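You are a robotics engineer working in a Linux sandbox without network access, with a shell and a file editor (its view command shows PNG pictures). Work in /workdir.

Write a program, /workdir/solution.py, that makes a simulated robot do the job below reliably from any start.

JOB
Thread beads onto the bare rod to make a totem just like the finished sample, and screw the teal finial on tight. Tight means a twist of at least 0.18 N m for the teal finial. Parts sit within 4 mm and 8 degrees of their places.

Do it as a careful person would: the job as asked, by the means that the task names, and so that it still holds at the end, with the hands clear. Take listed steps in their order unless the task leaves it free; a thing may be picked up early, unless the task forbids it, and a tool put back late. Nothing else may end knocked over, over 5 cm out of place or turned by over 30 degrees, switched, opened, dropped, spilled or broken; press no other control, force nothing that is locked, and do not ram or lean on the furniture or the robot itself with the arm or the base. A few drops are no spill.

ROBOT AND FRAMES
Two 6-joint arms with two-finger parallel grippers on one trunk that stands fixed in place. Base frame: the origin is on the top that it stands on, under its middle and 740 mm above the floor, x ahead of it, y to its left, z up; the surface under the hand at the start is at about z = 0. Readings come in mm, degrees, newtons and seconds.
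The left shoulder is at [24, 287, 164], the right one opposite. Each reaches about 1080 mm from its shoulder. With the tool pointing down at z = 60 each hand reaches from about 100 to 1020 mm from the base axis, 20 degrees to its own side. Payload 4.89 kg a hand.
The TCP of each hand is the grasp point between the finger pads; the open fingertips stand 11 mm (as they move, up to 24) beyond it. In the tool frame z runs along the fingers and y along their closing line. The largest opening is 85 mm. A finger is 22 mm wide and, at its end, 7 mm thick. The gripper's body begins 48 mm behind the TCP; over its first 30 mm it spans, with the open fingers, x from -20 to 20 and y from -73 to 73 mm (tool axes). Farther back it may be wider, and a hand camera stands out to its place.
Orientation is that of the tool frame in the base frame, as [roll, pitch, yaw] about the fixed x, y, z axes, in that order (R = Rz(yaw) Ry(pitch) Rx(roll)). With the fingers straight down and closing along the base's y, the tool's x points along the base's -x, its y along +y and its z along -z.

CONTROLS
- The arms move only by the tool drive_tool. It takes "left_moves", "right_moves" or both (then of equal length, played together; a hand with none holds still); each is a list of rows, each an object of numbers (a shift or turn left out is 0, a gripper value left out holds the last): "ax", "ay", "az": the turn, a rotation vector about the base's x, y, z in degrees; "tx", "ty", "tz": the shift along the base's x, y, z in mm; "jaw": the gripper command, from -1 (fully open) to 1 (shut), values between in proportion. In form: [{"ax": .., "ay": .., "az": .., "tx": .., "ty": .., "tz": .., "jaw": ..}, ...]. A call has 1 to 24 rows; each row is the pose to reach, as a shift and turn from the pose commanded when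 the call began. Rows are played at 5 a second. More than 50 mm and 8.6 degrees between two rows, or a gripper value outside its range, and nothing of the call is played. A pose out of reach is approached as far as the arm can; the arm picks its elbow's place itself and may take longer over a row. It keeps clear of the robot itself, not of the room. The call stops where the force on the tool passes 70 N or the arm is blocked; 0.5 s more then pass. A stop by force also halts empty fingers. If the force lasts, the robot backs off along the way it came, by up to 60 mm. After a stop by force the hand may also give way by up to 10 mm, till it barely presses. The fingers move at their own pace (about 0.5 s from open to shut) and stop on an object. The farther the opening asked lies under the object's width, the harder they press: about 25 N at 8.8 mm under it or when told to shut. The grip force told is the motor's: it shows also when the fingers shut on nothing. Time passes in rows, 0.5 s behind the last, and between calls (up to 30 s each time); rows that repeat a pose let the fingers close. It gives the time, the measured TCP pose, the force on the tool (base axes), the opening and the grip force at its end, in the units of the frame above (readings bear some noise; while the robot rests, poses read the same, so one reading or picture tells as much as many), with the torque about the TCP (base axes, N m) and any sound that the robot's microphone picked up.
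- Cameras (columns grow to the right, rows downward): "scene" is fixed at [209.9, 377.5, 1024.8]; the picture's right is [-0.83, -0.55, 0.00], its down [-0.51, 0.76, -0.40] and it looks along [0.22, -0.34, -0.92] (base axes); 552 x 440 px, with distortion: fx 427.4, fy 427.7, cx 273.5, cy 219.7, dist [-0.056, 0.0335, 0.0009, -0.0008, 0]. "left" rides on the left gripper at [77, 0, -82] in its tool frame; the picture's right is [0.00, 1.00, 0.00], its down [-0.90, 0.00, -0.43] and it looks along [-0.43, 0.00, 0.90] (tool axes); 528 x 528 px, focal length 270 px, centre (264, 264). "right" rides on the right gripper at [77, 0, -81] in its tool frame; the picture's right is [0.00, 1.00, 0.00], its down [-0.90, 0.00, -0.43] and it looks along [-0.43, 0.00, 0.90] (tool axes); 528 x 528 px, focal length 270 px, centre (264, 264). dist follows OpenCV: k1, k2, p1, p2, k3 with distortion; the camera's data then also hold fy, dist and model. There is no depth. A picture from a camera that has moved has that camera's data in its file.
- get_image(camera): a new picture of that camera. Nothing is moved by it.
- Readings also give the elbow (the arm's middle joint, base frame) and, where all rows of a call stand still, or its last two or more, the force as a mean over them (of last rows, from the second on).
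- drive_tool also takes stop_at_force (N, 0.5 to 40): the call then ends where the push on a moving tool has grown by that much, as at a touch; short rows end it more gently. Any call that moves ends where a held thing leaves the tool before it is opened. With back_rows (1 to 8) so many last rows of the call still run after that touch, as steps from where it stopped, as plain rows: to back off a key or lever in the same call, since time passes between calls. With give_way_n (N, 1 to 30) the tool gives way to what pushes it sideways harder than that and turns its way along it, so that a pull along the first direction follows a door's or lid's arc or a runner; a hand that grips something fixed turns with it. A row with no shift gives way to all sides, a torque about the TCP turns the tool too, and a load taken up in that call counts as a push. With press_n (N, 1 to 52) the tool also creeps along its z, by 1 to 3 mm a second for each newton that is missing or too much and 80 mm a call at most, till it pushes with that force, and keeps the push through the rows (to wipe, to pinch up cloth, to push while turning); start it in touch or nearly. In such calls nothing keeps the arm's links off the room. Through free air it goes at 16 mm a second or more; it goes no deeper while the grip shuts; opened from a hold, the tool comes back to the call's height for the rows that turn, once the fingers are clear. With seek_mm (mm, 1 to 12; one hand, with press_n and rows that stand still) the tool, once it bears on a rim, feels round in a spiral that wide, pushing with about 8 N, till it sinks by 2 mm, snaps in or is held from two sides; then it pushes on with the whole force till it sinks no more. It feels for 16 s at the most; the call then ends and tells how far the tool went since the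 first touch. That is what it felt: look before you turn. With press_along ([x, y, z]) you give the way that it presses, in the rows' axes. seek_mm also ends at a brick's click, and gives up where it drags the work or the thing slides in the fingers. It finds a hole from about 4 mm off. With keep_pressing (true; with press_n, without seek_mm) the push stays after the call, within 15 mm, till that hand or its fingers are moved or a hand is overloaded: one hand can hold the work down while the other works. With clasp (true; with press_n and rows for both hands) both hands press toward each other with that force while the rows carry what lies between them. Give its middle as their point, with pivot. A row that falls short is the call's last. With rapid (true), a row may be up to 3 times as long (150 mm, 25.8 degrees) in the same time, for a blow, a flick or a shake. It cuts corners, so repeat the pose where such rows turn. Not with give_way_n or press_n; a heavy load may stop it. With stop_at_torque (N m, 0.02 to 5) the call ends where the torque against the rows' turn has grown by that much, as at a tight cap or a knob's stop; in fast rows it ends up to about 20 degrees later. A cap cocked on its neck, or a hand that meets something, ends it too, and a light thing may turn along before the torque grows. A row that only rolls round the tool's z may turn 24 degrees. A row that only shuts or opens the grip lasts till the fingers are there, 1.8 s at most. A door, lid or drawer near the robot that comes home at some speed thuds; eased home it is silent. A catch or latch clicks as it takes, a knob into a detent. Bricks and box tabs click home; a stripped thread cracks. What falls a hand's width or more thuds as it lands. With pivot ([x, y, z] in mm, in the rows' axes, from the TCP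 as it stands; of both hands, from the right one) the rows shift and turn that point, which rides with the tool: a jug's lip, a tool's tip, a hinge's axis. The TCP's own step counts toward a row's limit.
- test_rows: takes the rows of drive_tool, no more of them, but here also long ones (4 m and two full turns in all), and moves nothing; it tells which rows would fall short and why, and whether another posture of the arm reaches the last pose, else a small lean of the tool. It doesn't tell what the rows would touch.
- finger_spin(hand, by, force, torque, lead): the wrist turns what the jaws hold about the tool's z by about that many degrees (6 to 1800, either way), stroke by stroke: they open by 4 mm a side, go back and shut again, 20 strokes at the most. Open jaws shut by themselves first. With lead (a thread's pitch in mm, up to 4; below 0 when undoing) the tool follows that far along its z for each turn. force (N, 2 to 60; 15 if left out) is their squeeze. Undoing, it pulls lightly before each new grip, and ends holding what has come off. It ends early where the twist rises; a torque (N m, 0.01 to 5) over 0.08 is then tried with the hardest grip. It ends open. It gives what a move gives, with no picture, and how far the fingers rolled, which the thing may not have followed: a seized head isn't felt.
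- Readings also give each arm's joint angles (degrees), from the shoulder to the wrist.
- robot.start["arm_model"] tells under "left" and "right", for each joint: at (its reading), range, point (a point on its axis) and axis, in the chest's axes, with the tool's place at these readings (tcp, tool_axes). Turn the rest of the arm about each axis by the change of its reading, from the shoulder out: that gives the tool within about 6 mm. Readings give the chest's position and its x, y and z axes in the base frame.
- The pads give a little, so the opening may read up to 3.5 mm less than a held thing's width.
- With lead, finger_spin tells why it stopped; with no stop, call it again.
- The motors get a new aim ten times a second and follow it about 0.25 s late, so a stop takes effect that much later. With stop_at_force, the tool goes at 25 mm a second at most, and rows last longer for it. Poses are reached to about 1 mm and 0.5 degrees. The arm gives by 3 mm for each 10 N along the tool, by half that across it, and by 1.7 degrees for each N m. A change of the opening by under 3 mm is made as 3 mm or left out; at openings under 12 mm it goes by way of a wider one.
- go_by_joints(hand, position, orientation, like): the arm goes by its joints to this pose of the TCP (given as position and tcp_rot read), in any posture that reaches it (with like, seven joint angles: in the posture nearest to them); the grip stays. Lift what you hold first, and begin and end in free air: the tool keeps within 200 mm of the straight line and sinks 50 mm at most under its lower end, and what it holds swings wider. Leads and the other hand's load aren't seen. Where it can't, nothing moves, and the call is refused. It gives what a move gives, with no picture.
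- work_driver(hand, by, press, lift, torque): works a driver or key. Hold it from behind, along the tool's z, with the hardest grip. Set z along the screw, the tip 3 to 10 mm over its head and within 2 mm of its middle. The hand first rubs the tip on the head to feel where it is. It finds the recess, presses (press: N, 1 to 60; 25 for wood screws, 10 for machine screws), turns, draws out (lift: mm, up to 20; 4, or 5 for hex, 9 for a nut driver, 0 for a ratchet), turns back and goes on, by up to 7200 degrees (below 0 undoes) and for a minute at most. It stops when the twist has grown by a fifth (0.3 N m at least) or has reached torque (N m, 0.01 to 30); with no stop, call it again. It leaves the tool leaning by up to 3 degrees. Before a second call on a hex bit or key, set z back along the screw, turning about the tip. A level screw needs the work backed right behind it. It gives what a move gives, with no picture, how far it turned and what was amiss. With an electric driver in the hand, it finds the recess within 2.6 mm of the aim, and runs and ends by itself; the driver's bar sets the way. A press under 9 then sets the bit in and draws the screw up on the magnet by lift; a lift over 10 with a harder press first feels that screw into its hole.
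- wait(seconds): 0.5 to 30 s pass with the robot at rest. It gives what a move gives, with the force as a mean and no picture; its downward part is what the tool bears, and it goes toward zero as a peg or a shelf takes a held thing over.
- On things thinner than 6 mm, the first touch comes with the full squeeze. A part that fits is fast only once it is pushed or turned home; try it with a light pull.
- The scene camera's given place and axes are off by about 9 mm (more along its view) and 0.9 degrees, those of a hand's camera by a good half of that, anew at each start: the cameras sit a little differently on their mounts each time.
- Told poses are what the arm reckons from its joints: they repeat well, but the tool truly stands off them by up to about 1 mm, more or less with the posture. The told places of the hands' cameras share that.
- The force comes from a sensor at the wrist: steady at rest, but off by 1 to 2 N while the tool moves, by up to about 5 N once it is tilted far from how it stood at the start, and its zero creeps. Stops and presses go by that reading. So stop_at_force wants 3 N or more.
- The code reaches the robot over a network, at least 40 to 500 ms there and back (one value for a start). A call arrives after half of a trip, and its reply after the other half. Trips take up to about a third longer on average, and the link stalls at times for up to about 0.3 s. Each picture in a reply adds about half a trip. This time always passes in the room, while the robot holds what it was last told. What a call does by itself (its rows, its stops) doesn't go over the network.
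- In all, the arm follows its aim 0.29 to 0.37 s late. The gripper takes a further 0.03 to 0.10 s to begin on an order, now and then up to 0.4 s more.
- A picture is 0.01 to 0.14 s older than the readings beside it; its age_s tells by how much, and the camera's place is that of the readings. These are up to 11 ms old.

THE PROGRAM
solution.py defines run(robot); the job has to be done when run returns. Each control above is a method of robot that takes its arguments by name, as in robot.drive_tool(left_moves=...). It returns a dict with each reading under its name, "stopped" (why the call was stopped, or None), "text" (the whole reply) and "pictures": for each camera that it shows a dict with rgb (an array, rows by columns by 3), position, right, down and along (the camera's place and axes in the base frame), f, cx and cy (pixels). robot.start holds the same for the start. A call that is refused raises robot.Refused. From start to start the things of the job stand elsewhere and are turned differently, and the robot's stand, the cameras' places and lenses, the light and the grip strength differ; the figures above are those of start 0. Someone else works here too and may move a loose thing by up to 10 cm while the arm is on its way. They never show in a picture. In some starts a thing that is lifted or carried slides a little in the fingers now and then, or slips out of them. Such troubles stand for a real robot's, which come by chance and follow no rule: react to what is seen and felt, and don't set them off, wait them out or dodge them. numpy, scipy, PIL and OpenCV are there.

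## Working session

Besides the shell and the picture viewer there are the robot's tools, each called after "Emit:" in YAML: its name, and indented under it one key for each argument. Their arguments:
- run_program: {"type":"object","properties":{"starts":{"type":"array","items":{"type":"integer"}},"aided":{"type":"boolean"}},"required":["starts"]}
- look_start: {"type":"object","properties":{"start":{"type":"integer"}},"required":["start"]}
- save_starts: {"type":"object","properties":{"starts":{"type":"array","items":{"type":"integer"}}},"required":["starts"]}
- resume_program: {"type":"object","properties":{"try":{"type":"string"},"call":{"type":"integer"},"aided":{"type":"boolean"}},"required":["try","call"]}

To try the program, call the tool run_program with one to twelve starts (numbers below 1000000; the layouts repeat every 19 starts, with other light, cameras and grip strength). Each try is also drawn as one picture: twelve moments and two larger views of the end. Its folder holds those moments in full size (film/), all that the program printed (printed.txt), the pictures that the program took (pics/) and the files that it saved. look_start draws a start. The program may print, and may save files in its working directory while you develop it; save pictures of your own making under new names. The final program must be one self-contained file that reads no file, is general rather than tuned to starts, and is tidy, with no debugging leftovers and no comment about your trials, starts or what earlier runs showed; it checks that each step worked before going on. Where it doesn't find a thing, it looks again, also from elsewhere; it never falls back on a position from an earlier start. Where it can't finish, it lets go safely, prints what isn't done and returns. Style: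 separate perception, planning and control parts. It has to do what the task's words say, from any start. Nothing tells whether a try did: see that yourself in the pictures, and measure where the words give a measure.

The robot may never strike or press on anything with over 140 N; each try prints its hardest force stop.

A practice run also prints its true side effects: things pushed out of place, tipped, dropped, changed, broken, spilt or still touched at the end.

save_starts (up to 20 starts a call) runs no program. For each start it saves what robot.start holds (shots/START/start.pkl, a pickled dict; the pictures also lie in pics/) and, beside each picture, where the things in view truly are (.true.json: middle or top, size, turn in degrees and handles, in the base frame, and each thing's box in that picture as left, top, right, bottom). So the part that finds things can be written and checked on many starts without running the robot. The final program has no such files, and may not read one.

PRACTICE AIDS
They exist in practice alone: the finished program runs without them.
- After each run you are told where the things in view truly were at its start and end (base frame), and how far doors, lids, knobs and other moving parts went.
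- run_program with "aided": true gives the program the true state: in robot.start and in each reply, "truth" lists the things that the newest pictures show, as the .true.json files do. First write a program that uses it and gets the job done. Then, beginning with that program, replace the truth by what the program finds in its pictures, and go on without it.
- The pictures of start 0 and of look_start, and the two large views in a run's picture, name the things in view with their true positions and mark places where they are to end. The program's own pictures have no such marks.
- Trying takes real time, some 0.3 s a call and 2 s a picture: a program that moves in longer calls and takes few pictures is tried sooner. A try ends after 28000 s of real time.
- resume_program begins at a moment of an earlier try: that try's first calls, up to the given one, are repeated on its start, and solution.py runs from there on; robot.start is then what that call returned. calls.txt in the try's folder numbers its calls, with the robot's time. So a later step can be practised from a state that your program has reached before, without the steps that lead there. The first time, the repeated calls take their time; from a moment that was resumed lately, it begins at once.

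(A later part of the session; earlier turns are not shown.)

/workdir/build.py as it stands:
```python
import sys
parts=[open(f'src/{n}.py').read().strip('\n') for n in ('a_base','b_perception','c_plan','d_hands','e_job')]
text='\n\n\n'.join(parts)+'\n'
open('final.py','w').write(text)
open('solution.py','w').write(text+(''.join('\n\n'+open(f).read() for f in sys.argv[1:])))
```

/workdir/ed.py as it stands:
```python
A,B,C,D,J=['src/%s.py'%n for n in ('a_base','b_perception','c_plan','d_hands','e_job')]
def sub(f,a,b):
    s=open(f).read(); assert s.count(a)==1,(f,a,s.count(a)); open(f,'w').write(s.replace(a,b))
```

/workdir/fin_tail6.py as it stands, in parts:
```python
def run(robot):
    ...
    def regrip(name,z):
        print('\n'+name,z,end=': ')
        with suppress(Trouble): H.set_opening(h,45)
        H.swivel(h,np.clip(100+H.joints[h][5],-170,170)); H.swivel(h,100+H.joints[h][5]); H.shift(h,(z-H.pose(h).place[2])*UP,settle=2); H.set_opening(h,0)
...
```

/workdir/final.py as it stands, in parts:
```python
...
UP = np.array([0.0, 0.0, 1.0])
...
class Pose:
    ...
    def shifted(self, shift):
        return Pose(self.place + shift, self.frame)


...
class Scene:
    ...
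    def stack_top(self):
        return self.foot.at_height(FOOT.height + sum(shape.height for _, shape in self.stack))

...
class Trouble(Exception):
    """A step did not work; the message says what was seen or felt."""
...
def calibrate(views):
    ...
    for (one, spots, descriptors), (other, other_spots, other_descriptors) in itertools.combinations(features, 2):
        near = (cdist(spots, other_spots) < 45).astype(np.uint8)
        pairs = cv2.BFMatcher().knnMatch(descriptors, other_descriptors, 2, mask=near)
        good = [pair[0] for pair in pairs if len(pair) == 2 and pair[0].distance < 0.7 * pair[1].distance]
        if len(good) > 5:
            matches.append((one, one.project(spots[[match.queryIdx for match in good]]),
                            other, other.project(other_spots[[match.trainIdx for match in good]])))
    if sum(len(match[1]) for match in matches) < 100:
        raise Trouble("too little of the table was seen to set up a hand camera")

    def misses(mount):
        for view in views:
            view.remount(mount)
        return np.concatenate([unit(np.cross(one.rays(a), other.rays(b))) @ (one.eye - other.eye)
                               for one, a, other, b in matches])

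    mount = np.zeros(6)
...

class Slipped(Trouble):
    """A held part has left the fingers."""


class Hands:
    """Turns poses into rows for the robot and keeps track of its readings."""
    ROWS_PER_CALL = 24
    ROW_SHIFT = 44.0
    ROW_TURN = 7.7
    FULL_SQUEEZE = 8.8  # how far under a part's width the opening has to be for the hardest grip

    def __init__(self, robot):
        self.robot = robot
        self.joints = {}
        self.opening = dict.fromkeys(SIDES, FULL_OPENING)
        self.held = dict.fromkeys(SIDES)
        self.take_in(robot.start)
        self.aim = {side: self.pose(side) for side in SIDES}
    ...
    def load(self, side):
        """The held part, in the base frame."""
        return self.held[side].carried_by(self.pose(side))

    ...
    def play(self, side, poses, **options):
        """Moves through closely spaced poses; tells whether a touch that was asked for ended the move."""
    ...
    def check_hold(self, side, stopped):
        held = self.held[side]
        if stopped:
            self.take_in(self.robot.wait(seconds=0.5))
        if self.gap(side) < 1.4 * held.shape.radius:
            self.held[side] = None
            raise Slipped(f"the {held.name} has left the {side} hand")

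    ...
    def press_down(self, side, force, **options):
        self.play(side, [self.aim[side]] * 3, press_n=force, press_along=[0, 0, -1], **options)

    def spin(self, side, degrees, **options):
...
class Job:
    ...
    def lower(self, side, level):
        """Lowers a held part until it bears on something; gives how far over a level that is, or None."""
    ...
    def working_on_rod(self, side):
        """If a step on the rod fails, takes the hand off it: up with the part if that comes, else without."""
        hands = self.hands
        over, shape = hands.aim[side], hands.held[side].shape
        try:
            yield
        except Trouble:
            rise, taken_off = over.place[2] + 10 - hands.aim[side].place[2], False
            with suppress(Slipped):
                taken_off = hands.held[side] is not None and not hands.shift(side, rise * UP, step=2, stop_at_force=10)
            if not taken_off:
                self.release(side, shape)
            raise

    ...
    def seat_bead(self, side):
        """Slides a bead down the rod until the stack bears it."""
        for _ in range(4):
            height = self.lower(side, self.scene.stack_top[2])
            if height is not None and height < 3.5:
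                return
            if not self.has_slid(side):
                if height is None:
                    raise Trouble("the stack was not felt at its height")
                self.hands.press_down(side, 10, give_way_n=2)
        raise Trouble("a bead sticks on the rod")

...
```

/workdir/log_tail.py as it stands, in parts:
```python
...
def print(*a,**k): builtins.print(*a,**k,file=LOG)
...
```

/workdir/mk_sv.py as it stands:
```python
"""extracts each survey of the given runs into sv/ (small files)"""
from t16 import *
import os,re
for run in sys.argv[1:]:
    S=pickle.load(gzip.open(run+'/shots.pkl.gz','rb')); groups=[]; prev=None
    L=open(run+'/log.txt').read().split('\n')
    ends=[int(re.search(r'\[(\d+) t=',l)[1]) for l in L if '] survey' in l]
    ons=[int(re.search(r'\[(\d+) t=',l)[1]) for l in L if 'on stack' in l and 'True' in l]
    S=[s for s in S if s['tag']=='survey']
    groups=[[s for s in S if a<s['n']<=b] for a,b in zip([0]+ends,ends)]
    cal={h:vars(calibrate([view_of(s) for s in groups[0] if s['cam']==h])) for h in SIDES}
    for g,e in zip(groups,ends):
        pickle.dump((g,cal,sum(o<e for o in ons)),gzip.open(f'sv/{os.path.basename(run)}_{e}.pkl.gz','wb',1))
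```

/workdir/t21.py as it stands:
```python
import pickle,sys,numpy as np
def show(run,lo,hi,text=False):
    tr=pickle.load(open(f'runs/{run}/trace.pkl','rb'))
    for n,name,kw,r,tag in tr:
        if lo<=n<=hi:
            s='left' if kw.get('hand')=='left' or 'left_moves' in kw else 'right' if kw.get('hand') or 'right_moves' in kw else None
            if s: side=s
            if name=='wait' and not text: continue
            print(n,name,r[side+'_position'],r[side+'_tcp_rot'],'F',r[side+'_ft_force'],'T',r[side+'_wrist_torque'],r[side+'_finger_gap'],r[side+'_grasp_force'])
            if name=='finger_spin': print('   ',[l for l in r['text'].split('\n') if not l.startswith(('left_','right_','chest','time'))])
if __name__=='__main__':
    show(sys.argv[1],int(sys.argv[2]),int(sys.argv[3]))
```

Emit:
run_program:
  starts: [102,108,110,112,113,114,115,116,117,118]

```text
start 102: the program ran to its end; ended at 1113 s after 442 calls; force stops 0; side effects: none; picture: runs/031_start102/film.png
truly, at the start (base frame, mm): totem foot middle [375.0, 75.0, 155.0], turned -90.0 degrees; blue disc bead middle [475.0, 290.0, 20.0], turned -90.0 degrees; white ring bead middle [443.0, -83.0, 19.0], turned -122.0 degrees; red drum bead middle [186.0, 227.0, 15.0], turned 87.0 degrees; green cone bead middle [190.0, -254.0, 12.0], turned 130.0 degrees; yellow ball bead middle [396.0, 358.0, 26.0], turned 77.0 degrees; white disc bead middle [375.0, -50.0, 20.0], turned -90.0 degrees; black ring bead middle [480.0, 86.0, 19.0], turned -174.0 degrees; green drum bead middle [513.0, -28.0, 24.0], turned -93.0 degrees; orange cone bead middle [378.0, 187.0, 24.0], turned 18.0 degrees; blue ball bead middle [193.0, 111.0, 14.0], turned 125.0 degrees;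 yellow disc bead middle [508.0, 188.0, 20.0], turned 131.0 degrees; red ring bead middle [372.0, -201.0, 19.0], turned 170.0 degrees; teal finial middle [349.0, -124.0, 26.0], turned -158.0 degrees; finished sample totem middle [647.0, -55.0, 177.0], turned -96.0 degrees; blue drum bead middle [275.0, -140.0, 24.0], turned -90.0 degrees
truly, at the end (base frame, mm): totem foot middle [375.0, 75.0, 155.0], turned -91.0 degrees; blue disc bead middle [376.0, 75.0, 51.0], turned -111.0 degrees; white ring bead middle [376.0, 74.0, 66.0], turned -107.0 degrees; red drum bead middle [376.0, 75.0, 85.0], turned -17.0 degrees; green cone bead middle [375.0, 76.0, 109.0], turned 115.0 degrees; yellow ball bead middle [375.0, 75.0, 135.0], turned 41.0 degrees; white disc bead middle [375.0, 74.0, 156.0], turned -105.0 degrees; black ring bead middle [375.0, 75.0, 170.0], turned 179.0 degrees; green drum bead middle [375.0, 76.0, 189.0], turned -28.0 degrees; orange cone bead middle [374.0, 75.0, 213.0], turned 2.0 degrees; blue ball bead middle [375.0, 76.0, 239.0], turned 139.0 degrees; yellow disc bead middle [375.0, 75.0, 261.0], turned 115.0 degrees; red ring bead middle [375.0, 75.0, 275.0], turned -180.0 degrees; teal finial middle [375.0, 75.0, 306.0], turned -132.0 degrees
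Trouble: a bead sticks on the rod.
Trouble: the left hand fell short: it did not reach the pose.
.19 0.18 0.17 0.19 0.50 The finial took a twist of 0.49 N m.
The totem matches the sample.

start 108: the program ran to its end; ended at 977 s after 400 calls; force stops 0; side effects: none; picture: runs/031_start108/film.png
truly, at the start (base frame, mm): totem foot middle [345.0, 70.0, 155.0], turned -15.0 degrees; blue disc bead middle [475.0, 290.0, 20.0], turned -90.0 degrees; white ring bead middle [453.0, -30.0, 19.0], turned -95.0 degrees; red drum bead middle [185.0, 137.0, 12.0], turned -13.0 degrees; green cone bead middle [239.0, -228.0, 24.0], turned -168.0 degrees; white disc bead middle [375.0, -50.0, 20.0], turned -90.0 degrees; black ring bead middle [448.0, 217.0, 19.0], turned -131.0 degrees; green drum bead middle [486.0, -130.0, 24.0], turned -40.0 degrees; orange cone bead middle [366.0, 250.0, 24.0], turned 85.0 degrees; blue ball bead middle [287.0, -83.0, 26.0], turned -144.0 degrees; yellow disc bead middle [478.0, 52.0, 20.0], turned -107.0 degrees; red ring bead middle [416.0, -266.0, 19.0], turned 2.0 degrees; teal finial middle [380.0, -118.0, 26.0], turned 3.0 degrees; finished sample totem middle [647.0, -59.0, 177.0], turned -85.0 degrees; bead board middle [375.0, 75.0, 6.0], turned -90.0 degrees; green ball bead middle [275.0, 290.0, 26.0], turned -90.0 degrees
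truly, at the end (base frame, mm): totem foot middle [345.0, 70.0, 155.0], turned -16.0 degrees; blue disc bead middle [346.0, 71.0, 51.0], turned -126.0 degrees; white ring bead middle [346.0, 71.0, 66.0], turned -117.0 degrees; red drum bead middle [345.0, 71.0, 85.0], turned 4.0 degrees; green cone bead middle [346.0, 71.0, 109.0], turned 38.0 degrees; yellow ball bead middle [346.0, 71.0, 135.0], turned -63.0 degrees; white disc bead middle [345.0, 70.0, 156.0], turned -115.0 degrees; black ring bead middle [345.0, 70.0, 170.0], turned -156.0 degrees; green drum bead middle [346.0, 70.0, 189.0], turned -5.0 degrees; orange cone bead middle [346.0, 70.0, 213.0], turned 71.0 degrees; blue ball bead middle [345.0, 71.0, 239.0], turned -109.0 degrees; yellow disc bead middle [345.0, 71.0, 261.0], turned -112.0 degrees; red ring bead middle [346.0, 70.0, 275.0], turned 37.0 degrees; teal finial middle [345.0, 70.0, 306.0], turned -120.0 degrees
Trouble: the green cone has left the left hand.
.17 0.19 0.17 0.26 0.47 The finial took a twist of 0.47 N m.
The totem matches the sample.

start 110: the program ran to its end; ended at 1170 s after 512 calls; force stops 0; side effects: none; picture: runs/031_start110/film.png
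truly, at the start (base frame, mm): totem foot middle [375.0, 125.0, 155.0], turned -90.0 degrees; blue disc bead middle [475.0, 340.0, 20.0], turned -90.0 degrees; white ring bead middle [327.0, -68.0, 19.0], turned -88.0 degrees; yellow ball bead middle [384.0, 380.0, 26.0], turned -78.0 degrees; white disc bead middle [418.0, -2.0, 20.0], turned 84.0 degrees; black ring bead middle [496.0, 275.0, 19.0], turned 75.0 degrees; green drum bead middle [492.0, -56.0, 24.0], turned 170.0 degrees; orange cone bead middle [509.0, 103.0, 24.0], turned 62.0 degrees; blue ball bead middle [181.0, 185.0, 14.0], turned -126.0 degrees; yellow disc bead middle [348.0, 286.0, 20.0], turned 31.0 degrees; red ring bead middle [434.0, -209.0, 19.0], turned 46.0 degrees; teal finial middle [310.0, -8.0, 26.0], turned 167.0 degrees; finished sample totem middle [642.0, -81.0, 177.0], turned -91.0 degrees; bead board middle [375.0, 125.0, 6.0], turned -90.0 degrees; blue drum bead middle [275.0, -90.0, 24.0], turned -90.0 degrees; green ball bead middle [275.0, 340.0, 26.0], turned -90.0 degrees
truly, at the end (base frame, mm): totem foot middle [375.0, 125.0, 155.0], turned -91.0 degrees; blue disc bead middle [375.0, 127.0, 51.0], turned -121.0 degrees; white ring bead middle [375.0, 126.0, 66.0], turned -90.0 degrees; red drum bead middle [374.0, 126.0, 85.0], turned -50.0 degrees; green cone bead middle [375.0, 126.0, 109.0], turned -78.0 degrees; yellow ball bead middle [374.0, 126.0, 135.0], turned -112.0 degrees; white disc bead middle [375.0, 126.0, 156.0], turned 99.0 degrees; black ring bead middle [374.0, 126.0, 170.0], turned 50.0 degrees; green drum bead middle [374.0, 125.0, 189.0], turned -126.0 degrees; orange cone bead middle [374.0, 126.0, 213.0], turned 66.0 degrees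; blue ball bead middle [374.0, 126.0, 239.0], turned -104.0 degrees; yellow disc bead middle [375.0, 127.0, 261.0], turned 14.0 degrees; red ring bead middle [374.0, 126.0, 275.0], turned 29.0 degrees; teal finial middle [375.0, 125.0, 306.0], turned 117.0 degrees
Trouble: the green cone has left the right hand.
Trouble: the green cone has left the right hand.
Trouble: the green cone is not where it was put.
.22 0.22 0.22 0.23 0.38 The finial took a twist of 0.35 N m.
The totem matches the sample.

start 112: the program ran to its end; ended at 1092 s after 422 calls; force stops 0; side effects: none; picture: runs/031_start112/film.png
truly, at the start (base frame, mm): totem foot middle [325.0, 25.0, 155.0], turned -90.0 degrees; blue disc bead middle [447.0, -4.0, 20.0], turned -37.0 degrees; white ring bead middle [400.0, -104.0, 19.0], turned -64.0 degrees; red drum bead middle [224.0, 73.0, 24.0], turned -91.0 degrees; green cone bead middle [259.0, -357.0, 20.0], turned 146.0 degrees; yellow ball bead middle [342.0, 366.0, 26.0], turned 93.0 degrees; white disc bead middle [423.0, 140.0, 20.0], turned 1.0 degrees; black ring bead middle [412.0, 220.0, 19.0], turned -61.0 degrees; green drum bead middle [413.0, -183.0, 24.0], turned 100.0 degrees; orange cone bead middle [295.0, 240.0, 24.0], turned -120.0 degrees; blue ball bead middle [194.0, -68.0, 26.0], turned -56.0 degrees; yellow disc bead middle [262.0, 141.0, 20.0], turned 138.0 degrees; red ring bead middle [390.0, -253.0, 19.0], turned 98.0 degrees; teal finial middle [292.0, -86.0, 26.0], turned -107.0 degrees; finished sample totem middle [589.0, -210.0, 177.0], turned -81.0 degrees; orange t-shirt middle [309.0, 571.0, 35.0], its own corners (two of the hem, then the upper outer ends) [[229.0, 576.0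, 2.0], [306.0, 595.0, 2.0], [326.0, 471.0, 1.0], [249.0, 643.0, 3.0]], the middle of its top edge [402.0, 519.0, 2.0], 18% lying open
truly, at the end (base frame, mm): totem foot middle [325.0, 25.0, 155.0], turned -91.0 degrees; blue disc bead middle [324.0, 24.0, 51.0], turned -38.0 degrees; white ring bead middle [324.0, 25.0, 66.0], turned -67.0 degrees; red drum bead middle [325.0, 25.0, 85.0], turned -84.0 degrees; green cone bead middle [325.0, 26.0, 109.0], turned -9.0 degrees; yellow ball bead middle [325.0, 25.0, 135.0], turned -172.0 degrees; white disc bead middle [325.0, 25.0, 156.0], turned -26.0 degrees; black ring bead middle [325.0, 25.0, 170.0], turned -97.0 degrees; green drum bead middle [325.0, 26.0, 189.0], turned -86.0 degrees; orange cone bead middle [325.0, 25.0, 213.0], turned -117.0 degrees; blue ball bead middle [325.0, 25.0, 239.0], turned -93.0 degrees; yellow disc bead middle [324.0, 25.0, 261.0], turned 140.0 degrees; red ring bead middle [324.0, 25.0, 275.0], turned 110.0 degrees; teal finial middle [325.0, 25.0, 306.0], turned -115.0 degrees
Trouble: the teal finial is not where it was seen.
.13 0.14 0.14 0.18 0.35 The finial took a twist of 0.35 N m.
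The totem matches the sample.

start 113: the program ran to its end; ended at 842 s after 365 calls; force stops 0; side effects: none; picture: runs/031_start113/film.png
truly, at the start (base frame, mm): totem foot middle [262.0, 88.0, 155.0], turned 172.0 degrees; blue disc bead middle [434.0, 237.0, 20.0], turned 86.0 degrees; white ring bead middle [465.0, -148.0, 19.0], turned 70.0 degrees; red drum bead middle [145.0, -93.0, 15.0], turned 101.0 degrees; green cone bead middle [153.0, -262.0, 20.0], turned -68.0 degrees; white disc bead middle [284.0, -96.0, 20.0], turned -159.0 degrees; black ring bead middle [447.0, 84.0, 19.0], turned 98.0 degrees; green drum bead middle [449.0, -20.0, 24.0], turned 56.0 degrees; orange cone bead middle [325.0, 240.0, 24.0], turned -90.0 degrees; blue ball bead middle [136.0, -18.0, 14.0], turned -155.0 degrees; yellow disc bead middle [389.0, 152.0, 20.0], turned -90.0 degrees; red ring bead middle [457.0, -235.0, 19.0], turned -134.0 degrees; teal finial middle [356.0, -149.0, 26.0], turned -81.0 degrees; finished sample totem middle [579.0, -108.0, 177.0], turned -91.0 degrees; bead board middle [325.0, 25.0, 6.0], turned -90.0 degrees; green ball bead middle [225.0, 240.0, 26.0], turned -90.0 degrees
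truly, at the end (base frame, mm): totem foot middle [262.0, 88.0, 155.0], turned 171.0 degrees; blue disc bead middle [261.0, 87.0, 51.0], turned 55.0 degrees; white ring bead middle [261.0, 88.0, 66.0], turned 148.0 degrees; red drum bead middle [261.0, 89.0, 85.0], turned 151.0 degrees; green cone bead middle [261.0, 88.0, 109.0], turned 161.0 degrees; yellow ball bead middle [262.0, 87.0, 135.0], turned 64.0 degrees; white disc bead middle [261.0, 88.0, 156.0], turned -174.0 degrees; black ring bead middle [261.0, 89.0, 170.0], turned 124.0 degrees; green drum bead middle [261.0, 87.0, 189.0], turned 131.0 degrees; orange cone bead middle [261.0, 88.0, 213.0], turned -105.0 degrees; blue ball bead middle [261.0, 88.0, 239.0], turned -169.0 degrees; yellow disc bead middle [261.0, 87.0, 261.0], turned -94.0 degrees; red ring bead middle [261.0, 88.0, 275.0], turned -89.0 degrees; teal finial middle [262.0, 88.0, 306.0], turned -114.0 degrees
.18 0.19 0.21 0.22 0.48 The finial took a twist of 0.46 N m.
The totem matches the sample.

start 114: the program ran to its end; ended at 899 s after 401 calls; force stops 0; side effects: none; picture: runs/031_start114/film.png
truly, at the start (base frame, mm): totem foot middle [334.0, 23.0, 155.0], turned -89.0 degrees; blue disc bead middle [469.0, -1.0, 20.0], turned 29.0 degrees; white ring bead middle [449.0, -105.0, 19.0], turned -53.0 degrees; red drum bead middle [160.0, -64.0, 17.0], turned -23.0 degrees; green cone bead middle [241.0, -333.0, 24.0], turned -90.0 degrees; yellow ball bead middle [376.0, 388.0, 26.0], turned 41.0 degrees; white disc bead middle [299.0, -115.0, 20.0], turned 75.0 degrees; black ring bead middle [413.0, 162.0, 19.0], turned 96.0 degrees; green drum bead middle [407.0, -181.0, 24.0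], turned 48.0 degrees; orange cone bead middle [417.0, 232.0, 24.0], turned -11.0 degrees; blue ball bead middle [134.0, 21.0, 14.0], turned 5.0 degrees; yellow disc bead middle [332.0, 148.0, 20.0], turned -89.0 degrees; red ring bead middle [428.0, -323.0, 19.0], turned -160.0 degrees; teal finial middle [338.0, -192.0, 36.0], turned 91.0 degrees; finished sample totem middle [597.0, -198.0, 177.0], turned -98.0 degrees; bead board middle [334.0, 23.0, 6.0], turned -89.0 degrees
truly, at the end (base frame, mm): totem foot middle [334.0, 23.0, 155.0], turned -91.0 degrees; blue disc bead middle [334.0, 21.0, 51.0], turned -63.0 degrees; white ring bead middle [334.0, 23.0, 66.0], turned -106.0 degrees; red drum bead middle [333.0, 22.0, 85.0], turned 21.0 degrees; green cone bead middle [333.0, 24.0, 109.0], turned 135.0 degrees; yellow ball bead middle [333.0, 22.0, 135.0], turned 125.0 degrees; white disc bead middle [334.0, 21.0, 156.0], turned 68.0 degrees; black ring bead middle [334.0, 21.0, 170.0], turned 60.0 degrees; green drum bead middle [335.0, 23.0, 189.0], turned -151.0 degrees; orange cone bead middle [333.0, 22.0, 213.0], turned -47.0 degrees; blue ball bead middle [333.0, 23.0, 239.0], turned 7.0 degrees; yellow disc bead middle [333.0, 22.0, 261.0], turned -107.0 degrees; red ring bead middle [334.0, 24.0, 275.0], turned -138.0 degrees; teal finial middle [334.0, 23.0, 306.0], turned 16.0 degrees
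7 -0.02 -0.03 0.22 0.32 The finial took a twist of 0.35 N m.
The totem matches the sample.

start 115: the program ran to its end; ended at 992 s after 424 calls; force stops 0; side effects: none; picture: runs/031_start115/film.png
truly, at the start (base frame, mm): totem foot middle [352.0, 19.0, 155.0], turned -1.0 degrees; blue disc bead middle [473.0, 214.0, 20.0], turned -170.0 degrees; white ring bead middle [384.0, -102.0, 19.0], turned -122.0 degrees; red drum bead middle [187.0, 40.0, 12.0], turned 45.0 degrees; green cone bead middle [216.0, -196.0, 24.0], turned 179.0 degrees; yellow ball bead middle [370.0, 373.0, 26.0], turned 12.0 degrees; white disc bead middle [509.0, -21.0, 20.0], turned -69.0 degrees; black ring bead middle [395.0, 120.0, 19.0], turned 174.0 degrees; green drum bead middle [426.0, -180.0, 24.0], turned -130.0 degrees; orange cone bead middle [341.0, 239.0, 24.0], turned 58.0 degrees; blue ball bead middle [229.0, -15.0, 26.0], turned -88.0 degrees; yellow disc bead middle [494.0, 84.0, 20.0], turned -173.0 degrees; red ring bead middle [331.0, -288.0, 19.0], turned -15.0 degrees; teal finial middle [332.0, -178.0, 26.0], turned -7.0 degrees; finished sample totem middle [652.0, -147.0, 177.0], turned -97.0 degrees; green ball bead middle [275.0, 240.0, 26.0], turned -90.0 degrees
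truly, at the end (base frame, mm): totem foot middle [352.0, 19.0, 155.0], turned -2.0 degrees; blue disc bead middle [352.0, 20.0, 51.0], turned 158.0 degrees; white ring bead middle [353.0, 20.0, 66.0], turned -115.0 degrees; red drum bead middle [351.0, 20.0, 85.0], turned 51.0 degrees; green cone bead middle [352.0, 20.0, 109.0], turned 154.0 degrees; yellow ball bead middle [352.0, 19.0, 135.0], turned 107.0 degrees; white disc bead middle [352.0, 19.0, 156.0], turned -73.0 degrees; black ring bead middle [352.0, 19.0, 170.0], turned 159.0 degrees; green drum bead middle [352.0, 19.0, 189.0], turned -146.0 degrees; orange cone bead middle [352.0, 19.0, 213.0], turned 53.0 degrees; blue ball bead middle [352.0, 20.0, 239.0], turned -113.0 degrees; yellow disc bead middle [352.0, 21.0, 261.0], turned -178.0 degrees; red ring bead middle [352.0, 20.0, 275.0], turned 159.0 degrees; teal finial middle [352.0, 19.0, 306.0], turned 3.0 degrees
Trouble: the fingers shut to 0 mm at the blue ball.
.19 0.20 0.22 0.20 0.40 The finial took a twist of 0.38 N m.
The totem matches the sample.

start 116: the program ran to its end; ended at 1187 s after 504 calls; force stops 0; side effects: none; picture: runs/031_start116/film.png
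truly, at the start (base frame, mm): totem foot middle [375.0, 75.0, 155.0], turned -90.0 degrees; blue disc bead middle [475.0, 290.0, 20.0], turned -90.0 degrees; white ring bead middle [475.0, -50.0, 19.0], turned -90.0 degrees; yellow ball bead middle [384.0, 473.0, 19.0], turned -174.0 degrees; white disc bead middle [496.0, 33.0, 20.0], turned -66.0 degrees; black ring bead middle [390.0, 178.0, 19.0], turned 92.0 degrees; green drum bead middle [469.0, -117.0, 24.0], turned 62.0 degrees; orange cone bead middle [379.0, 276.0, 24.0], turned 8.0 degrees; blue ball bead middle [248.0, 48.0, 26.0], turned -58.0 degrees; yellow disc bead middle [399.0, -62.0, 20.0], turned 77.0 degrees; red ring bead middle [428.0, -253.0, 19.0], turned 162.0 degrees; teal finial middle [329.0, -51.0, 26.0], turned -102.0 degrees; finished sample totem middle [644.0, -21.0, 177.0], turned -103.0 degrees; green ball bead middle [275.0, 290.0, 26.0], turned -90.0 degrees; bead board middle [375.0, 75.0, 6.0], turned -90.0 degrees; orange t-shirt middle [359.0, 621.0, 35.0], its own corners (two of the hem, then the upper outer ends) [[279.0, 626.0, 2.0], [356.0, 645.0, 2.0], [376.0, 521.0, 1.0], [299.0, 693.0, 3.0]], the middle of its top edge [452.0, 569.0, 2.0], 18% lying open
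truly, at the end (base frame, mm): totem foot middle [375.0, 75.0, 155.0], turned -92.0 degrees; blue disc bead middle [375.0, 74.0, 51.0], turned -123.0 degrees; white ring bead middle [375.0, 75.0, 66.0], turned -72.0 degrees; red drum bead middle [375.0, 74.0, 85.0], turned -140.0 degrees; green cone bead middle [375.0, 75.0, 109.0], turned 92.0 degrees; yellow ball bead middle [375.0, 74.0, 135.0], turned -154.0 degrees; white disc bead middle [375.0, 74.0, 156.0], turned -123.0 degrees; black ring bead middle [375.0, 74.0, 170.0], turned 76.0 degrees; green drum bead middle [375.0, 75.0, 189.0], turned 91.0 degrees; orange cone bead middle [375.0, 74.0, 213.0], turned -9.0 degrees; blue ball bead middle [375.0, 75.0, 239.0], turned -75.0 degrees; yellow disc bead middle [375.0, 74.0, 261.0], turned 79.0 degrees; red ring bead middle [375.0, 75.0, 275.0], turned -167.0 degrees; teal finial middle [375.0, 75.0, 306.0], turned 172.0 degrees
Trouble: the fingers shut to 0 mm at the green drum.
.11 0.04 0.02 0.02 0.32 The finial took a twist of 0.30 N m.
The totem matches the sample.

start 117: the program ran to its end; ended at 913 s after 370 calls; force stops 0; side effects: none; picture: runs/031_start117/film.png
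truly, at the start (base frame, mm): totem foot middle [321.0, 3.0, 155.0], turned -8.0 degrees; blue disc bead middle [465.0, 209.0, 20.0], turned 87.0 degrees; white ring bead middle [493.0, 139.0, 19.0], turned -96.0 degrees; red drum bead middle [224.0, 115.0, 24.0], turned -4.0 degrees; green cone bead middle [225.0, -304.0, 24.0], turned -74.0 degrees; yellow ball bead middle [454.0, 445.0, 14.0], turned 99.0 degrees; white disc bead middle [359.0, -138.0, 20.0], turned -31.0 degrees; black ring bead middle [476.0, 51.0, 19.0], turned -49.0 degrees; green drum bead middle [449.0, -174.0, 24.0], turned -69.0 degrees; orange cone bead middle [371.0, 234.0, 24.0], turned -89.0 degrees; blue ball bead middle [200.0, -112.0, 14.0], turned 20.0 degrees; yellow disc bead middle [373.0, 144.0, 20.0], turned -89.0 degrees; red ring bead middle [327.0, -304.0, 19.0], turned 164.0 degrees; teal finial middle [498.0, -33.0, 26.0], turned 26.0 degrees; finished sample totem middle [647.0, -142.0, 177.0], turned -80.0 degrees; blue drum bead middle [281.0, -198.0, 24.0], turned -89.0 degrees
truly, at the end (base frame, mm): totem foot middle [321.0, 3.0, 155.0], turned -9.0 degrees; blue disc bead middle [320.0, 3.0, 51.0], turned 126.0 degrees; white ring bead middle [322.0, 3.0, 66.0], turned -39.0 degrees; red drum bead middle [322.0, 3.0, 85.0], turned 13.0 degrees; green cone bead middle [321.0, 3.0, 109.0], turned -157.0 degrees; yellow ball bead middle [320.0, 2.0, 135.0], turned -177.0 degrees; white disc bead middle [321.0, 3.0, 156.0], turned -26.0 degrees; black ring bead middle [320.0, 3.0, 170.0], turned -64.0 degrees; green drum bead middle [320.0, 4.0, 189.0], turned -45.0 degrees; orange cone bead middle [320.0, 2.0, 213.0], turned -114.0 degrees; blue ball bead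 middle [321.0, 3.0, 239.0], turned -16.0 degrees; yellow disc bead middle [321.0, 3.0, 261.0], turned -105.0 degrees; red ring bead middle [321.0, 3.0, 275.0], turned -33.0 degrees; teal finial middle [321.0, 3.0, 306.0], turned 147.0 degrees
.18 0.20 0.19 0.22 0.45 The finial took a twist of 0.44 N m.
The totem matches the sample.

start 118: the program ran to its end; ended at 902 s after 406 calls; force stops 0; side effects: none; picture: runs/031_start118/film.png
truly, at the start (base frame, mm): totem foot middle [365.0, 74.0, 155.0], turned -90.0 degrees; blue disc bead middle [507.0, 261.0, 20.0], turned -63.0 degrees; white ring bead middle [486.0, 11.0, 19.0], turned -164.0 degrees; red drum bead middle [269.0, 28.0, 24.0], turned -178.0 degrees; green cone bead middle [172.0, -262.0, 12.0], turned 154.0 degrees; yellow ball bead middle [496.0, 377.0, 26.0], turned 34.0 degrees; white disc bead middle [378.0, -53.0, 20.0], turned -90.0 degrees; black ring bead middle [468.0, 188.0, 19.0], turned 101.0 degrees; green drum bead middle [458.0, -77.0, 24.0], turned -35.0 degrees; orange cone bead middle [365.0, 289.0, 24.0], turned -90.0 degrees; blue ball bead middle [299.0, -32.0, 26.0], turned -63.0 degrees; yellow disc bead middle [339.0, 203.0, 20.0], turned 149.0 degrees; red ring bead middle [503.0, -198.0, 19.0], turned -94.0 degrees; teal finial middle [365.0, -141.0, 36.0], turned 90.0 degrees; finished sample totem middle [634.0, -122.0, 177.0], turned -67.0 degrees; green ball bead middle [265.0, 289.0, 26.0], turned -90.0 degrees
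truly, at the end (base frame, mm): totem foot middle [365.0, 75.0, 155.0], turned -92.0 degrees; blue disc bead middle [365.0, 75.0, 51.0], turned -95.0 degrees; white ring bead middle [364.0, 76.0, 66.0], turned -167.0 degrees; red drum bead middle [364.0, 76.0, 85.0], turned 148.0 degrees; green cone bead middle [365.0, 76.0, 109.0], turned 22.0 degrees; yellow ball bead middle [365.0, 75.0, 135.0], turned -11.0 degrees; white disc bead middle [365.0, 76.0, 156.0], turned -78.0 degrees; black ring bead middle [365.0, 76.0, 170.0], turned 84.0 degrees; green drum bead middle [364.0, 76.0, 189.0], turned -32.0 degrees; orange cone bead middle [364.0, 75.0, 213.0], turned -109.0 degrees; blue ball bead middle [364.0, 75.0, 239.0], turned -71.0 degrees; yellow disc bead middle [364.0, 74.0, 261.0], turned 132.0 degrees; red ring bead middle [364.0, 75.0, 275.0], turned -81.0 degrees; teal finial middle [365.0, 75.0, 306.0], turned 3.0 degrees
.00 0.14 0.15 0.19 0.34 The finial took a twist of 0.34 N m.
The totem matches the sample.
```

```bash
cd /workdir && grep -B16 -A12 'sticks' runs/031_start102/log.txt | cut -c1-250; echo ---110; grep -B4 -A3 'Trouble' runs/031_start110/log.txt | cut -c1-250; for n in 112 115 116; do echo ---$n; head -1 runs/031_start$n/log.txt | cut -c1-250;  grep -B2 -A3 'Trouble' runs/031_start$n/log.txt | cut -c1-250; done; grep -H SLID runs/031*/log.txt
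```

```text
    lower -> -0.1 F [0.6, -1.0, 0.7]
[143 t=361] on stack white disc True
[151 t=380] picked black ring left lean 39 held [6.6, 0.0, 19.5] gap 38.0 grip 30.6
    in hand: diff [-0.6, 0.0, -0.2] 0 deg agree 0.68 
    lower -> 7.4 F [0.3, -0.9, -1.1]
    in hand: diff [3.5, 0.0, 6.9] 2 deg agree 0.68 
      [159 drive_tool] {'press_n': 10, 'give_way_n': 2} None [] [380.7, 79.4, 197.6]
    lower -> 7.4 F [0.4, -0.9, -0.9]
    in hand: diff [3.7, 0.0, 6.8] 2 deg agree 0.67 
      [164 drive_tool] {'press_n': 10, 'give_way_n': 2} None [] [380.9, 79.2, 197.5]
    lower -> 5.9 F [0.4, -0.5, -1.5]
    in hand: diff [2.3, 0.0, 5.7] 2 deg agree 0.69 
      [169 drive_tool] {'press_n': 10, 'give_way_n': 2} None [] [380.9, 79.5, 195.8]
    lower -> 5.8 F [0.1, -0.9, -1.3]
    in hand: diff [2.4, 0.0, 5.4] 2 deg agree 0.71 
      [173 drive_tool] {'press_n': 10, 'give_way_n': 2} None [] [381.0, 79.4, 195.7]
Trouble: a bead sticks on the rod.
    in hand: diff [3.3, 0.0, 4.5] 0 deg agree 0.85 SLID
Trouble: the left hand fell short: it did not reach the pose.
    in hand: diff [-0.3, 0.0, -0.8] 5 deg agree 0.70 
    lower -> 0.1 F [1.8, -0.4, -1.3]
[188 t=455] put down [434.4, 305.0, 19.0] None
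[217 t=508] survey 9 foot [374.7, 75.0] None [('teal finial', [347.9, -123.2, 26.3], 113)]
[225 t=532] picked black ring left lean 39 held [6.9, 0.0, 18.8] gap 38.0 grip 30.4
    in hand: diff [-0.5, 0.0, 0.1] 0 deg agree 0.69 
    lower -> 0.2 F [0.4, -0.5, -1.0]
[234 t=554] on stack black ring True
[242 t=573] picked green drum right lean 39 held [2.9, 0.0, 17.2] gap 30.8 grip 30.6
    in hand: diff [-0.2, 0.0, -0.1] 0 deg agree 0.77 
---110
    lower -> 0.2 F [-1.0, 1.0, 1.4]
[93 t=218] on stack red drum True
[102 t=238] picked green cone right lean 44 held [3.5, 0.0, 13.3] gap 49.6 grip 43.5
      [103 drive_tool] {} stopped in row 5 (right hand): the held thing left the tool; the commanded pose is now the measured one [] [267.9, -39.9, 162.2]
Trouble: the green cone has left the right hand.
[134 t=292] survey 12 foot [374.6, 126.3] None [('teal finial', [308.7, -7.1, 26.2], 110)]
[142 t=316] picked green cone right lean 39 held [4.3, 0.0, 14.3] gap 47.6 grip 43.6
      [143 drive_tool] {} stopped in row 5 (right hand): the held thing left the tool; the commanded pose is now the measured one [] [363.1, 3.2, 199.6]
Trouble: the green cone has left the right hand.
[173 t=368] survey 12 foot [374.4, 126.5] None [('green cone', [250.5, -26.6, 30.0], 130), ('teal finial', [236.7, 65.5, 26.3], 109)]
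[181 t=393] picked green cone right lean 105 held [-2.1, 0.0, 12.6] gap 49.9 grip 44.0
    in hand: diff [-4.0, 0.0, 6.9] 1 deg agree 0.83 SLID
    in hand: diff [-0.1, 0.0, -0.5] 0 deg agree 0.80 
    lower -> -2.7 F [-0.5, -0.3, -1.1]
Trouble: the green cone is not where it was put.
[221 t=464] survey 12 foot [374.6, 126.4] None [('teal finial', [236.6, 65.6, 26.7], 105)]
[229 t=490] picked green cone right lean 39 held [3.7, 0.0, 15.1] gap 49.3 grip 43.1
    in hand: diff [1.0, 0.0, -1.2] 0 deg agree 1.00 
---112
[33 t=63] survey 15 foot [324.9, 24.9] None [('green cone', [258.2, -356.1, 20.5], 27), ('teal finial', [291.6, -86.2, 26.3], 108)]
    lower -> 0.0 F [0.1, -0.1, 0.6]
[265 t=658] put down [365.0, -188.1, 35.5] None
Trouble: the teal finial is not where it was seen.
[297 t=720] survey 3 foot [324.9, 24.9] None []
[305 t=743] picked teal finial right lean -0 held [-0.1, 0.0, 5.4] gap 32.4 grip 26.7
    in hand: diff [-1.1, 0.0, 1.4] 1 deg agree 0.49 
---115
[33 t=56] survey 15 foot [352.5, 19.2] None [('teal finial', [333.5, -178.0, 26.3], 114)]
    lower -> 0.3 F [2.7, -0.6, 1.1]
[193 t=431] on stack orange cone True
Trouble: the fingers shut to 0 mm at the blue ball.
[232 t=507] survey 6 foot [352.5, 19.8] None [('teal finial', [333.6, -177.8, 26.3], 113)]
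[240 t=529] picked blue ball right lean 39 held [3.0, 0.0, 14.0] gap 38.9 grip 41.9
    in hand: diff [-1.2, 0.0, 0.6] 2 deg agree 0.86 
---116
[33 t=63] survey 15 foot [375.6, 74.3] None [('green cone', [206.9, -255.3, 21.5], 27), ('yellow ball', [384.4, 473.2, 19.6], 90), ('teal finial', [329.6, -52.1, 26.7], 105)]
    lower -> -0.5 F [-0.6, 0.7, 1.9]
[158 t=392] on stack black ring True
Trouble: the fingers shut to 0 mm at the green drum.
[195 t=467] survey 8 foot [375.7, 74.5] None [('teal finial', [329.5, -51.9, 26.5], 107)]
[203 t=492] picked green drum right lean 39 held [3.0, 0.0, 17.2] gap 30.8 grip 20.5
    in hand: diff [-1.0, 0.0, 1.0] 0 deg agree 0.72 
runs/031_start102/log.txt:    in hand: diff [3.3, 0.0, 4.5] 0 deg agree 0.85 SLID
runs/031_start110/log.txt:    in hand: diff [-4.0, 0.0, 6.9] 1 deg agree 0.83 SLID
runs/031_start115/log.txt:    in hand: diff [3.3, 0.0, 2.5] 0 deg agree 0.89 SLID
```

```bash
cd /workdir && python t21.py 031_start102 173 184 | cut -c1-150; python - <<'EOF'
import pickle
tr=pickle.load(open('runs/031_start102/trace.pkl','rb'))
for n,name,kw,r,tag in tr:
    if 177<=n<=182 and name=='drive_tool':
        print(n,len(kw['left_moves']),{k:round(v,1) for k,v in kw['left_moves'][-1].items()},r['left_joint angles'],[l for l in r['text'].split('\n') if not l.startswith(('left_','right_','chest'))])
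EOF
```

```text
173 drive_tool [381.0, 79.4, 195.7] [-179.9, 39.2, 40.2] F [-1.7, 0.1, 14.0] T [-0.03, 0.32, -0.08] 38.0 29.6
174 drive_tool [380.3, 79.3, 239.6] [-179.9, 38.9, 40.2] F [0.6, -0.3, -3.0] T [-0.12, 0.28, -0.08] 38.0 29.9
175 drive_tool [379.8, 79.3, 287.0] [-179.9, 38.9, 40.2] F [0.4, -0.5, -2.8] T [-0.09, 0.22, -0.08] 38.0 29.8
176 drive_tool [380.3, 79.2, 335.1] [-179.9, 38.9, 40.2] F [0.6, -0.4, -2.7] T [-0.09, 0.24, -0.09] 38.0 29.6
177 drive_tool [380.3, 79.2, 337.1] [-179.9, 38.9, 40.2] F [0.7, -0.6, -2.6] T [-0.06, 0.24, -0.1] 38.0 29.5
178 drive_tool [435.6, 310.8, 94.3] [-179.8, 38.9, 70.0] F [1.7, -0.6, -1.9] T [-0.07, 0.24, -0.17] 38.0 29.6
180 drive_tool [435.6, 310.7, 98.9] [-179.8, 38.9, 70.0] F [1.5, -0.6, -2.5] T [-0.12, 0.24, -0.16] 38.0 29.8
181 drive_tool [436.5, 311.8, 104.5] [179.6, 38.8, 69.6] F [1.2, -0.5, -2.5] T [-0.13, 0.22, -0.13] 38.0 29.9
183 drive_tool [436.9, 311.7, 50.2] [179.6, 38.8, 69.6] F [1.5, -0.5, -1.6] T [-0.06, 0.23, -0.14] 38.0 29.2
184 drive_tool [436.6, 311.5, 44.1] [179.6, 38.8, 69.7] F [1.6, -0.4, -0.9] T [-0.12, 0.26, -0.15] 38.0 29.9
177 1 {'tx': 0.0, 'ty': 0.0, 'tz': 2.0, 'ax': 0.0, 'ay': 0.0, 'az': 0.0, 'jaw': 1.0} [13.5, 0.0, 0.0, 93.0, 67.3, 59.6, -133.4] ['time_s: 435.2', "left joints allow a turn about the tool's z of: [40.0, -300.0]", 'head pan, tilt: [0.9, 59.5]']
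178 15 {'tx': 55.4, 'ty': 231.3, 'tz': -243.0, 'ax': 0.1, 'ay': -0.2, 'az': 29.9, 'jaw': 1.0} [-22.6, 3.4, 0.0, 127.7, 102.3, 62.6, -139.9] ['time_s: 439.3', "left joints allow a turn about the tool's z of: [30.0, -310.0]", 'head pan, tilt: [0.9, 59.5]']
180 3 {'tx': 0.1, 'ty': 0.3, 'tz': 5.6, 'ax': 0.0, 'ay': 0.0, 'az': 0.0, 'jaw': 1.0} [-22.6, 2.8, 0.0, 127.3, 101.3, 62.6, -139.9] ['time_s: 441.5', "left joints allow a turn about the tool's z of: [30.0, -310.0]", 'head pan, tilt: [0.9, 59.5]']
181 3 {'tx': 0.9, 'ty': 0.2, 'tz': 5.0, 'ax': -0.1, 'ay': -0.1, 'az': 0.1, 'jaw': 1.0} [-22.8, 2.2, 0.0, 127.1, 100.8, 62.5, -140.1] ['time_s: 443.1', "left joints allow a turn about the tool's z of: [30.0, -310.0]", 'head pan, tilt: [0.9, 59.5]']
```

```bash
cd /workdir && grep -H -B2 'has left the' runs/0[1-3]*/log.txt | grep -v '^--' | sed -e 's/stopped in/ /; s/the held thing left the tool; the commanded pose is now the measured one//; s/.log.txt//; s/runs.//' | grep -v Trouble | cut -c1-150; grep -h 'picked .* cone' runs/02*/log.txt runs/03*/log.txt | awk '{print $(NF-2)}' | sort | uniq -c | tr '\n' ' '
```

```text
015_start29-[145 t=307] on stack green cone True [359.0, -175.0, 109.0] 0
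015_start29-      [154 drive_tool] {}   row 2 (left hand):  [] [361.4, 276.3, 98.3]
015_start29-[283 t=583] on stack blue ball True [359.0, -173.0, 240.0] 0
015_start29-      [290 drive_tool] {}   row 2 (left hand):  [] [321.0, 44.4, 96.3]
016_start41-The sample, from the bottom up: blue disc, white ring, red drum, green cone, yellow ball, white disc, black ring, green drum, orange cone,
016_start41-      [45 drive_tool] {}   row 2 (right hand):  [] [465.7, 204.9, 52.7]
016_start41-[93 t=208] on stack blue disc True [321.0, 2.0, 52.0] 0
016_start41-      [100 drive_tool] {}   row 2 (left hand):  [] [497.2, 144.7, 98.7]
016_start52-[144 t=324] on stack white disc True [353.0, 78.0, 157.0] 0
016_start52-      [151 drive_tool] {}   row 2 (left hand):  [] [498.4, 234.8, 98.3]
016_start52-[254 t=539] picked yellow disc right lean 39 held [6.5, 0.0, 15.6] gap 55.9 grip 39.0
016_start52-      [255 drive_tool] {}   row 7 (right hand):  ['heard: thud'] [447.1, 170.0, 236.2]
023_start55-[185 t=433] picked black ring left lean 39 held [7.0, 0.0, 19.6] gap 39.6 grip 23.7
023_start55-      [186 drive_tool] {}   row 6 (left hand):  ['heard: thud'] [406.9, 109.7, 245.4]
027_start107-[169 t=371] picked green drum left lean 39 held [2.5, 0.0, 17.2] gap 30.5 grip 39.8
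027_start107-      [170 drive_tool] {}   row 5 (left hand):  ['heard: thud'] [397.4, 44.0, 229.0]
027_start108-[267 t=600] picked red ring right lean 39 held [7.3, 0.0, 19.0] gap 38.1 grip 28.2
027_start108-      [268 drive_tool] {}   row 15 (right hand):  ['heard: thud'] [350.7, 67.1, 361.1]
027_start109-[258 t=600] on stack yellow disc True
027_start109-      [265 drive_tool] {}   row 2 (right hand):  [] [367.4, -284.3, 97.9]
027_start109-[295 t=666] survey 4 foot [351.9, 78.0] None [('teal finial', [472.9, 108.6, 26.2], 109)]
027_start109-      [303 drive_tool] {}   row 2 (right hand):  [] [363.2, -274.5, 99.1]
031_start108-[89 t=206] on stack red drum True
031_start108-      [96 drive_tool] {}   row 2 (left hand):  [] [245.7, -228.4, 96.6]
031_start110-[102 t=238] picked green cone right lean 44 held [3.5, 0.0, 13.3] gap 49.6 grip 43.5
031_start110-      [103 drive_tool] {}   row 5 (right hand):  [] [267.9, -39.9, 162.2]
031_start110-[142 t=316] picked green cone right lean 39 held [4.3, 0.0, 14.3] gap 47.6 grip 43.6
031_start110-      [143 drive_tool] {}   row 5 (right hand):  [] [363.1, 3.2, 199.6]
      2 47.6       1 47.9       1 48.0       5 48.1       1 48.3       4 48.4       7 48.5       1 48.6       8 48.8       2 48.9       4 49.0       1 49.1       5 49.2       4 49.3       2 49.5       4 49.6       2 49.7       4 49.9       6 50.0       5 50.1 
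```

```bash
cd /workdir && cat > e5.py <<'EOF'
from ed import *
sub(J,'''        """Slides a bead down the rod until the stack bears it."""
        for _ in range(4):
            height = self.lower(side, self.scene.stack_top[2])
            if height is not None and height < 3.5:
''','''        """Slides a bead down the rod until the stack bears it, which is early if it has sunk in the fingers."""
        for tolerance in (3.5, 3.5, 12.0, 12.0):
            height = self.lower(side, self.scene.stack_top[2])
            if height is not None and height < tolerance:
''')
sub(J,'with suppress(Slipped):','with suppress(Trouble):')
sub(D,'''class Slipped(Trouble):
    """A held part has left the fingers."""


''','')
sub(D,'raise Slipped(','raise Trouble(')
sub(D,'''        self.play(side, [self.aim[side]] * 3, press_n=force, press_along=[0, 0, -1], **options)
''','''        if not self.play(side, [self.aim[side]] * 3, press_n=force, press_along=[0, 0, -1], **options):
            self.aim[side] = self.aim[side].shifted(-self.GIVE * force * UP)
''')
sub(D,'''    FULL_SQUEEZE = 8.8''','''    GIVE = 0.3  # how far the arm stays behind its aim for each newton that it presses with
    FULL_SQUEEZE = 8.8''')
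EOF
python e5.py; grep -n Slipped src/*.py *_tail*.py; python t21.py 031_start115 199 201 | cut -c1-50;  python t21.py 031_start115 238 238 | cut -c1-50; python t21.py 031_start116 163 164 | cut -c1-50;  python t21.py 031_start116 201 201 | cut -c1-50; python t21.py 031_start112 303 303 | cut -c1-50; grep -h "press_n" runs/02*/log.txt runs/03*/log.txt | cut -c1-260 | head -12
```

```text
aided_tail.py:93:       except Slipped as e:
stage_tail.py:16:            H.set_opening(side,70); H.shift(side,40*UP); print('Trouble STAGED',held.name,height,r1(spot)); raise Slipped('staged')
stage_tail.py:20:        del STAGE[j.hands.held[side].name]; j.hands.shift(side,-8*UP,step=2,stop_at_force=4); j.hands.set_opening(side,50); raise Slipped('staged on rod')
199 drive_tool [232.9, -19.4, 38.5] [179.7, 39.0, 
200 drive_tool [232.9, -19.4, 38.5] [179.7, 39.0, 
201 drive_tool [233.0, -19.4, 38.5] [179.7, 39.0, 
238 drive_tool [252.8, -83.2, 38.7] [179.7, 39.1, 
163 drive_tool [473.8, -125.1, 39.2] [179.5, 38.8,
164 drive_tool [473.7, -125.1, 39.2] [179.5, 38.8,
201 drive_tool [408.9, -178.9, 39.3] [179.5, 38.9,
303 drive_tool [363.4, -184.2, 40.9] [179.8, -0.1,
      [206 drive_tool] {'press_n': 8} None [] [371.5, 73.0, 323.8]
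      [207 drive_tool] {'press_n': 8, 'seek_mm': 5} stopped in row 3 (right hand): it sank and bears again, or is held from two sides; the commanded pose is now the measured one [] [372.3, 71.8, 298.8]
      [212 drive_tool] {'press_n': 10, 'give_way_n': 2} None [] [372.4, 71.8, 293.7]
      [217 drive_tool] {'press_n': 10, 'give_way_n': 2} None [] [372.5, 72.0, 251.9]
      [278 drive_tool] {'press_n': 8} None [] [374.9, 25.6, 320.8]
      [72 drive_tool] {'press_n': 10, 'give_way_n': 2} None [] [328.0, 127.0, 85.3]
      [89 drive_tool] {'press_n': 8} None [] [329.2, 128.4, 319.4]
      [109 drive_tool] {'press_n': 8} None [] [328.0, 120.1, 317.8]
      [134 drive_tool] {'press_n': 10, 'give_way_n': 2} None [] [326.5, 129.5, 147.4]
      [237 drive_tool] {'press_n': 8} None [] [353.1, 65.2, 317.8]
      [138 drive_tool] {'press_n': 8} None [] [324.6, 19.8, 318.0]
      [265 drive_tool] {'press_n': 8} None [] [328.2, 28.5, 314.5]
```

```bash
cd /workdir && python - <<'EOF'
from ed import *
sub(D,'shifted(-self.GIVE * force * UP)','shifted(-self.GIVE * self.reading[f"{side}_ft_force"][2] * UP)')
EOF
sed -i 's/Slipped/Trouble/' stage_tail.py; python build.py log_tail.py && awk 'length>120' final.py; python -c "import final"; export OMP_NUM_THREADS=1; python mk_sv.py runs/031_*; rm runs/026*/shots.pkl.gz runs/027*/shots.pkl.gz
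```

```text
(no output)
```

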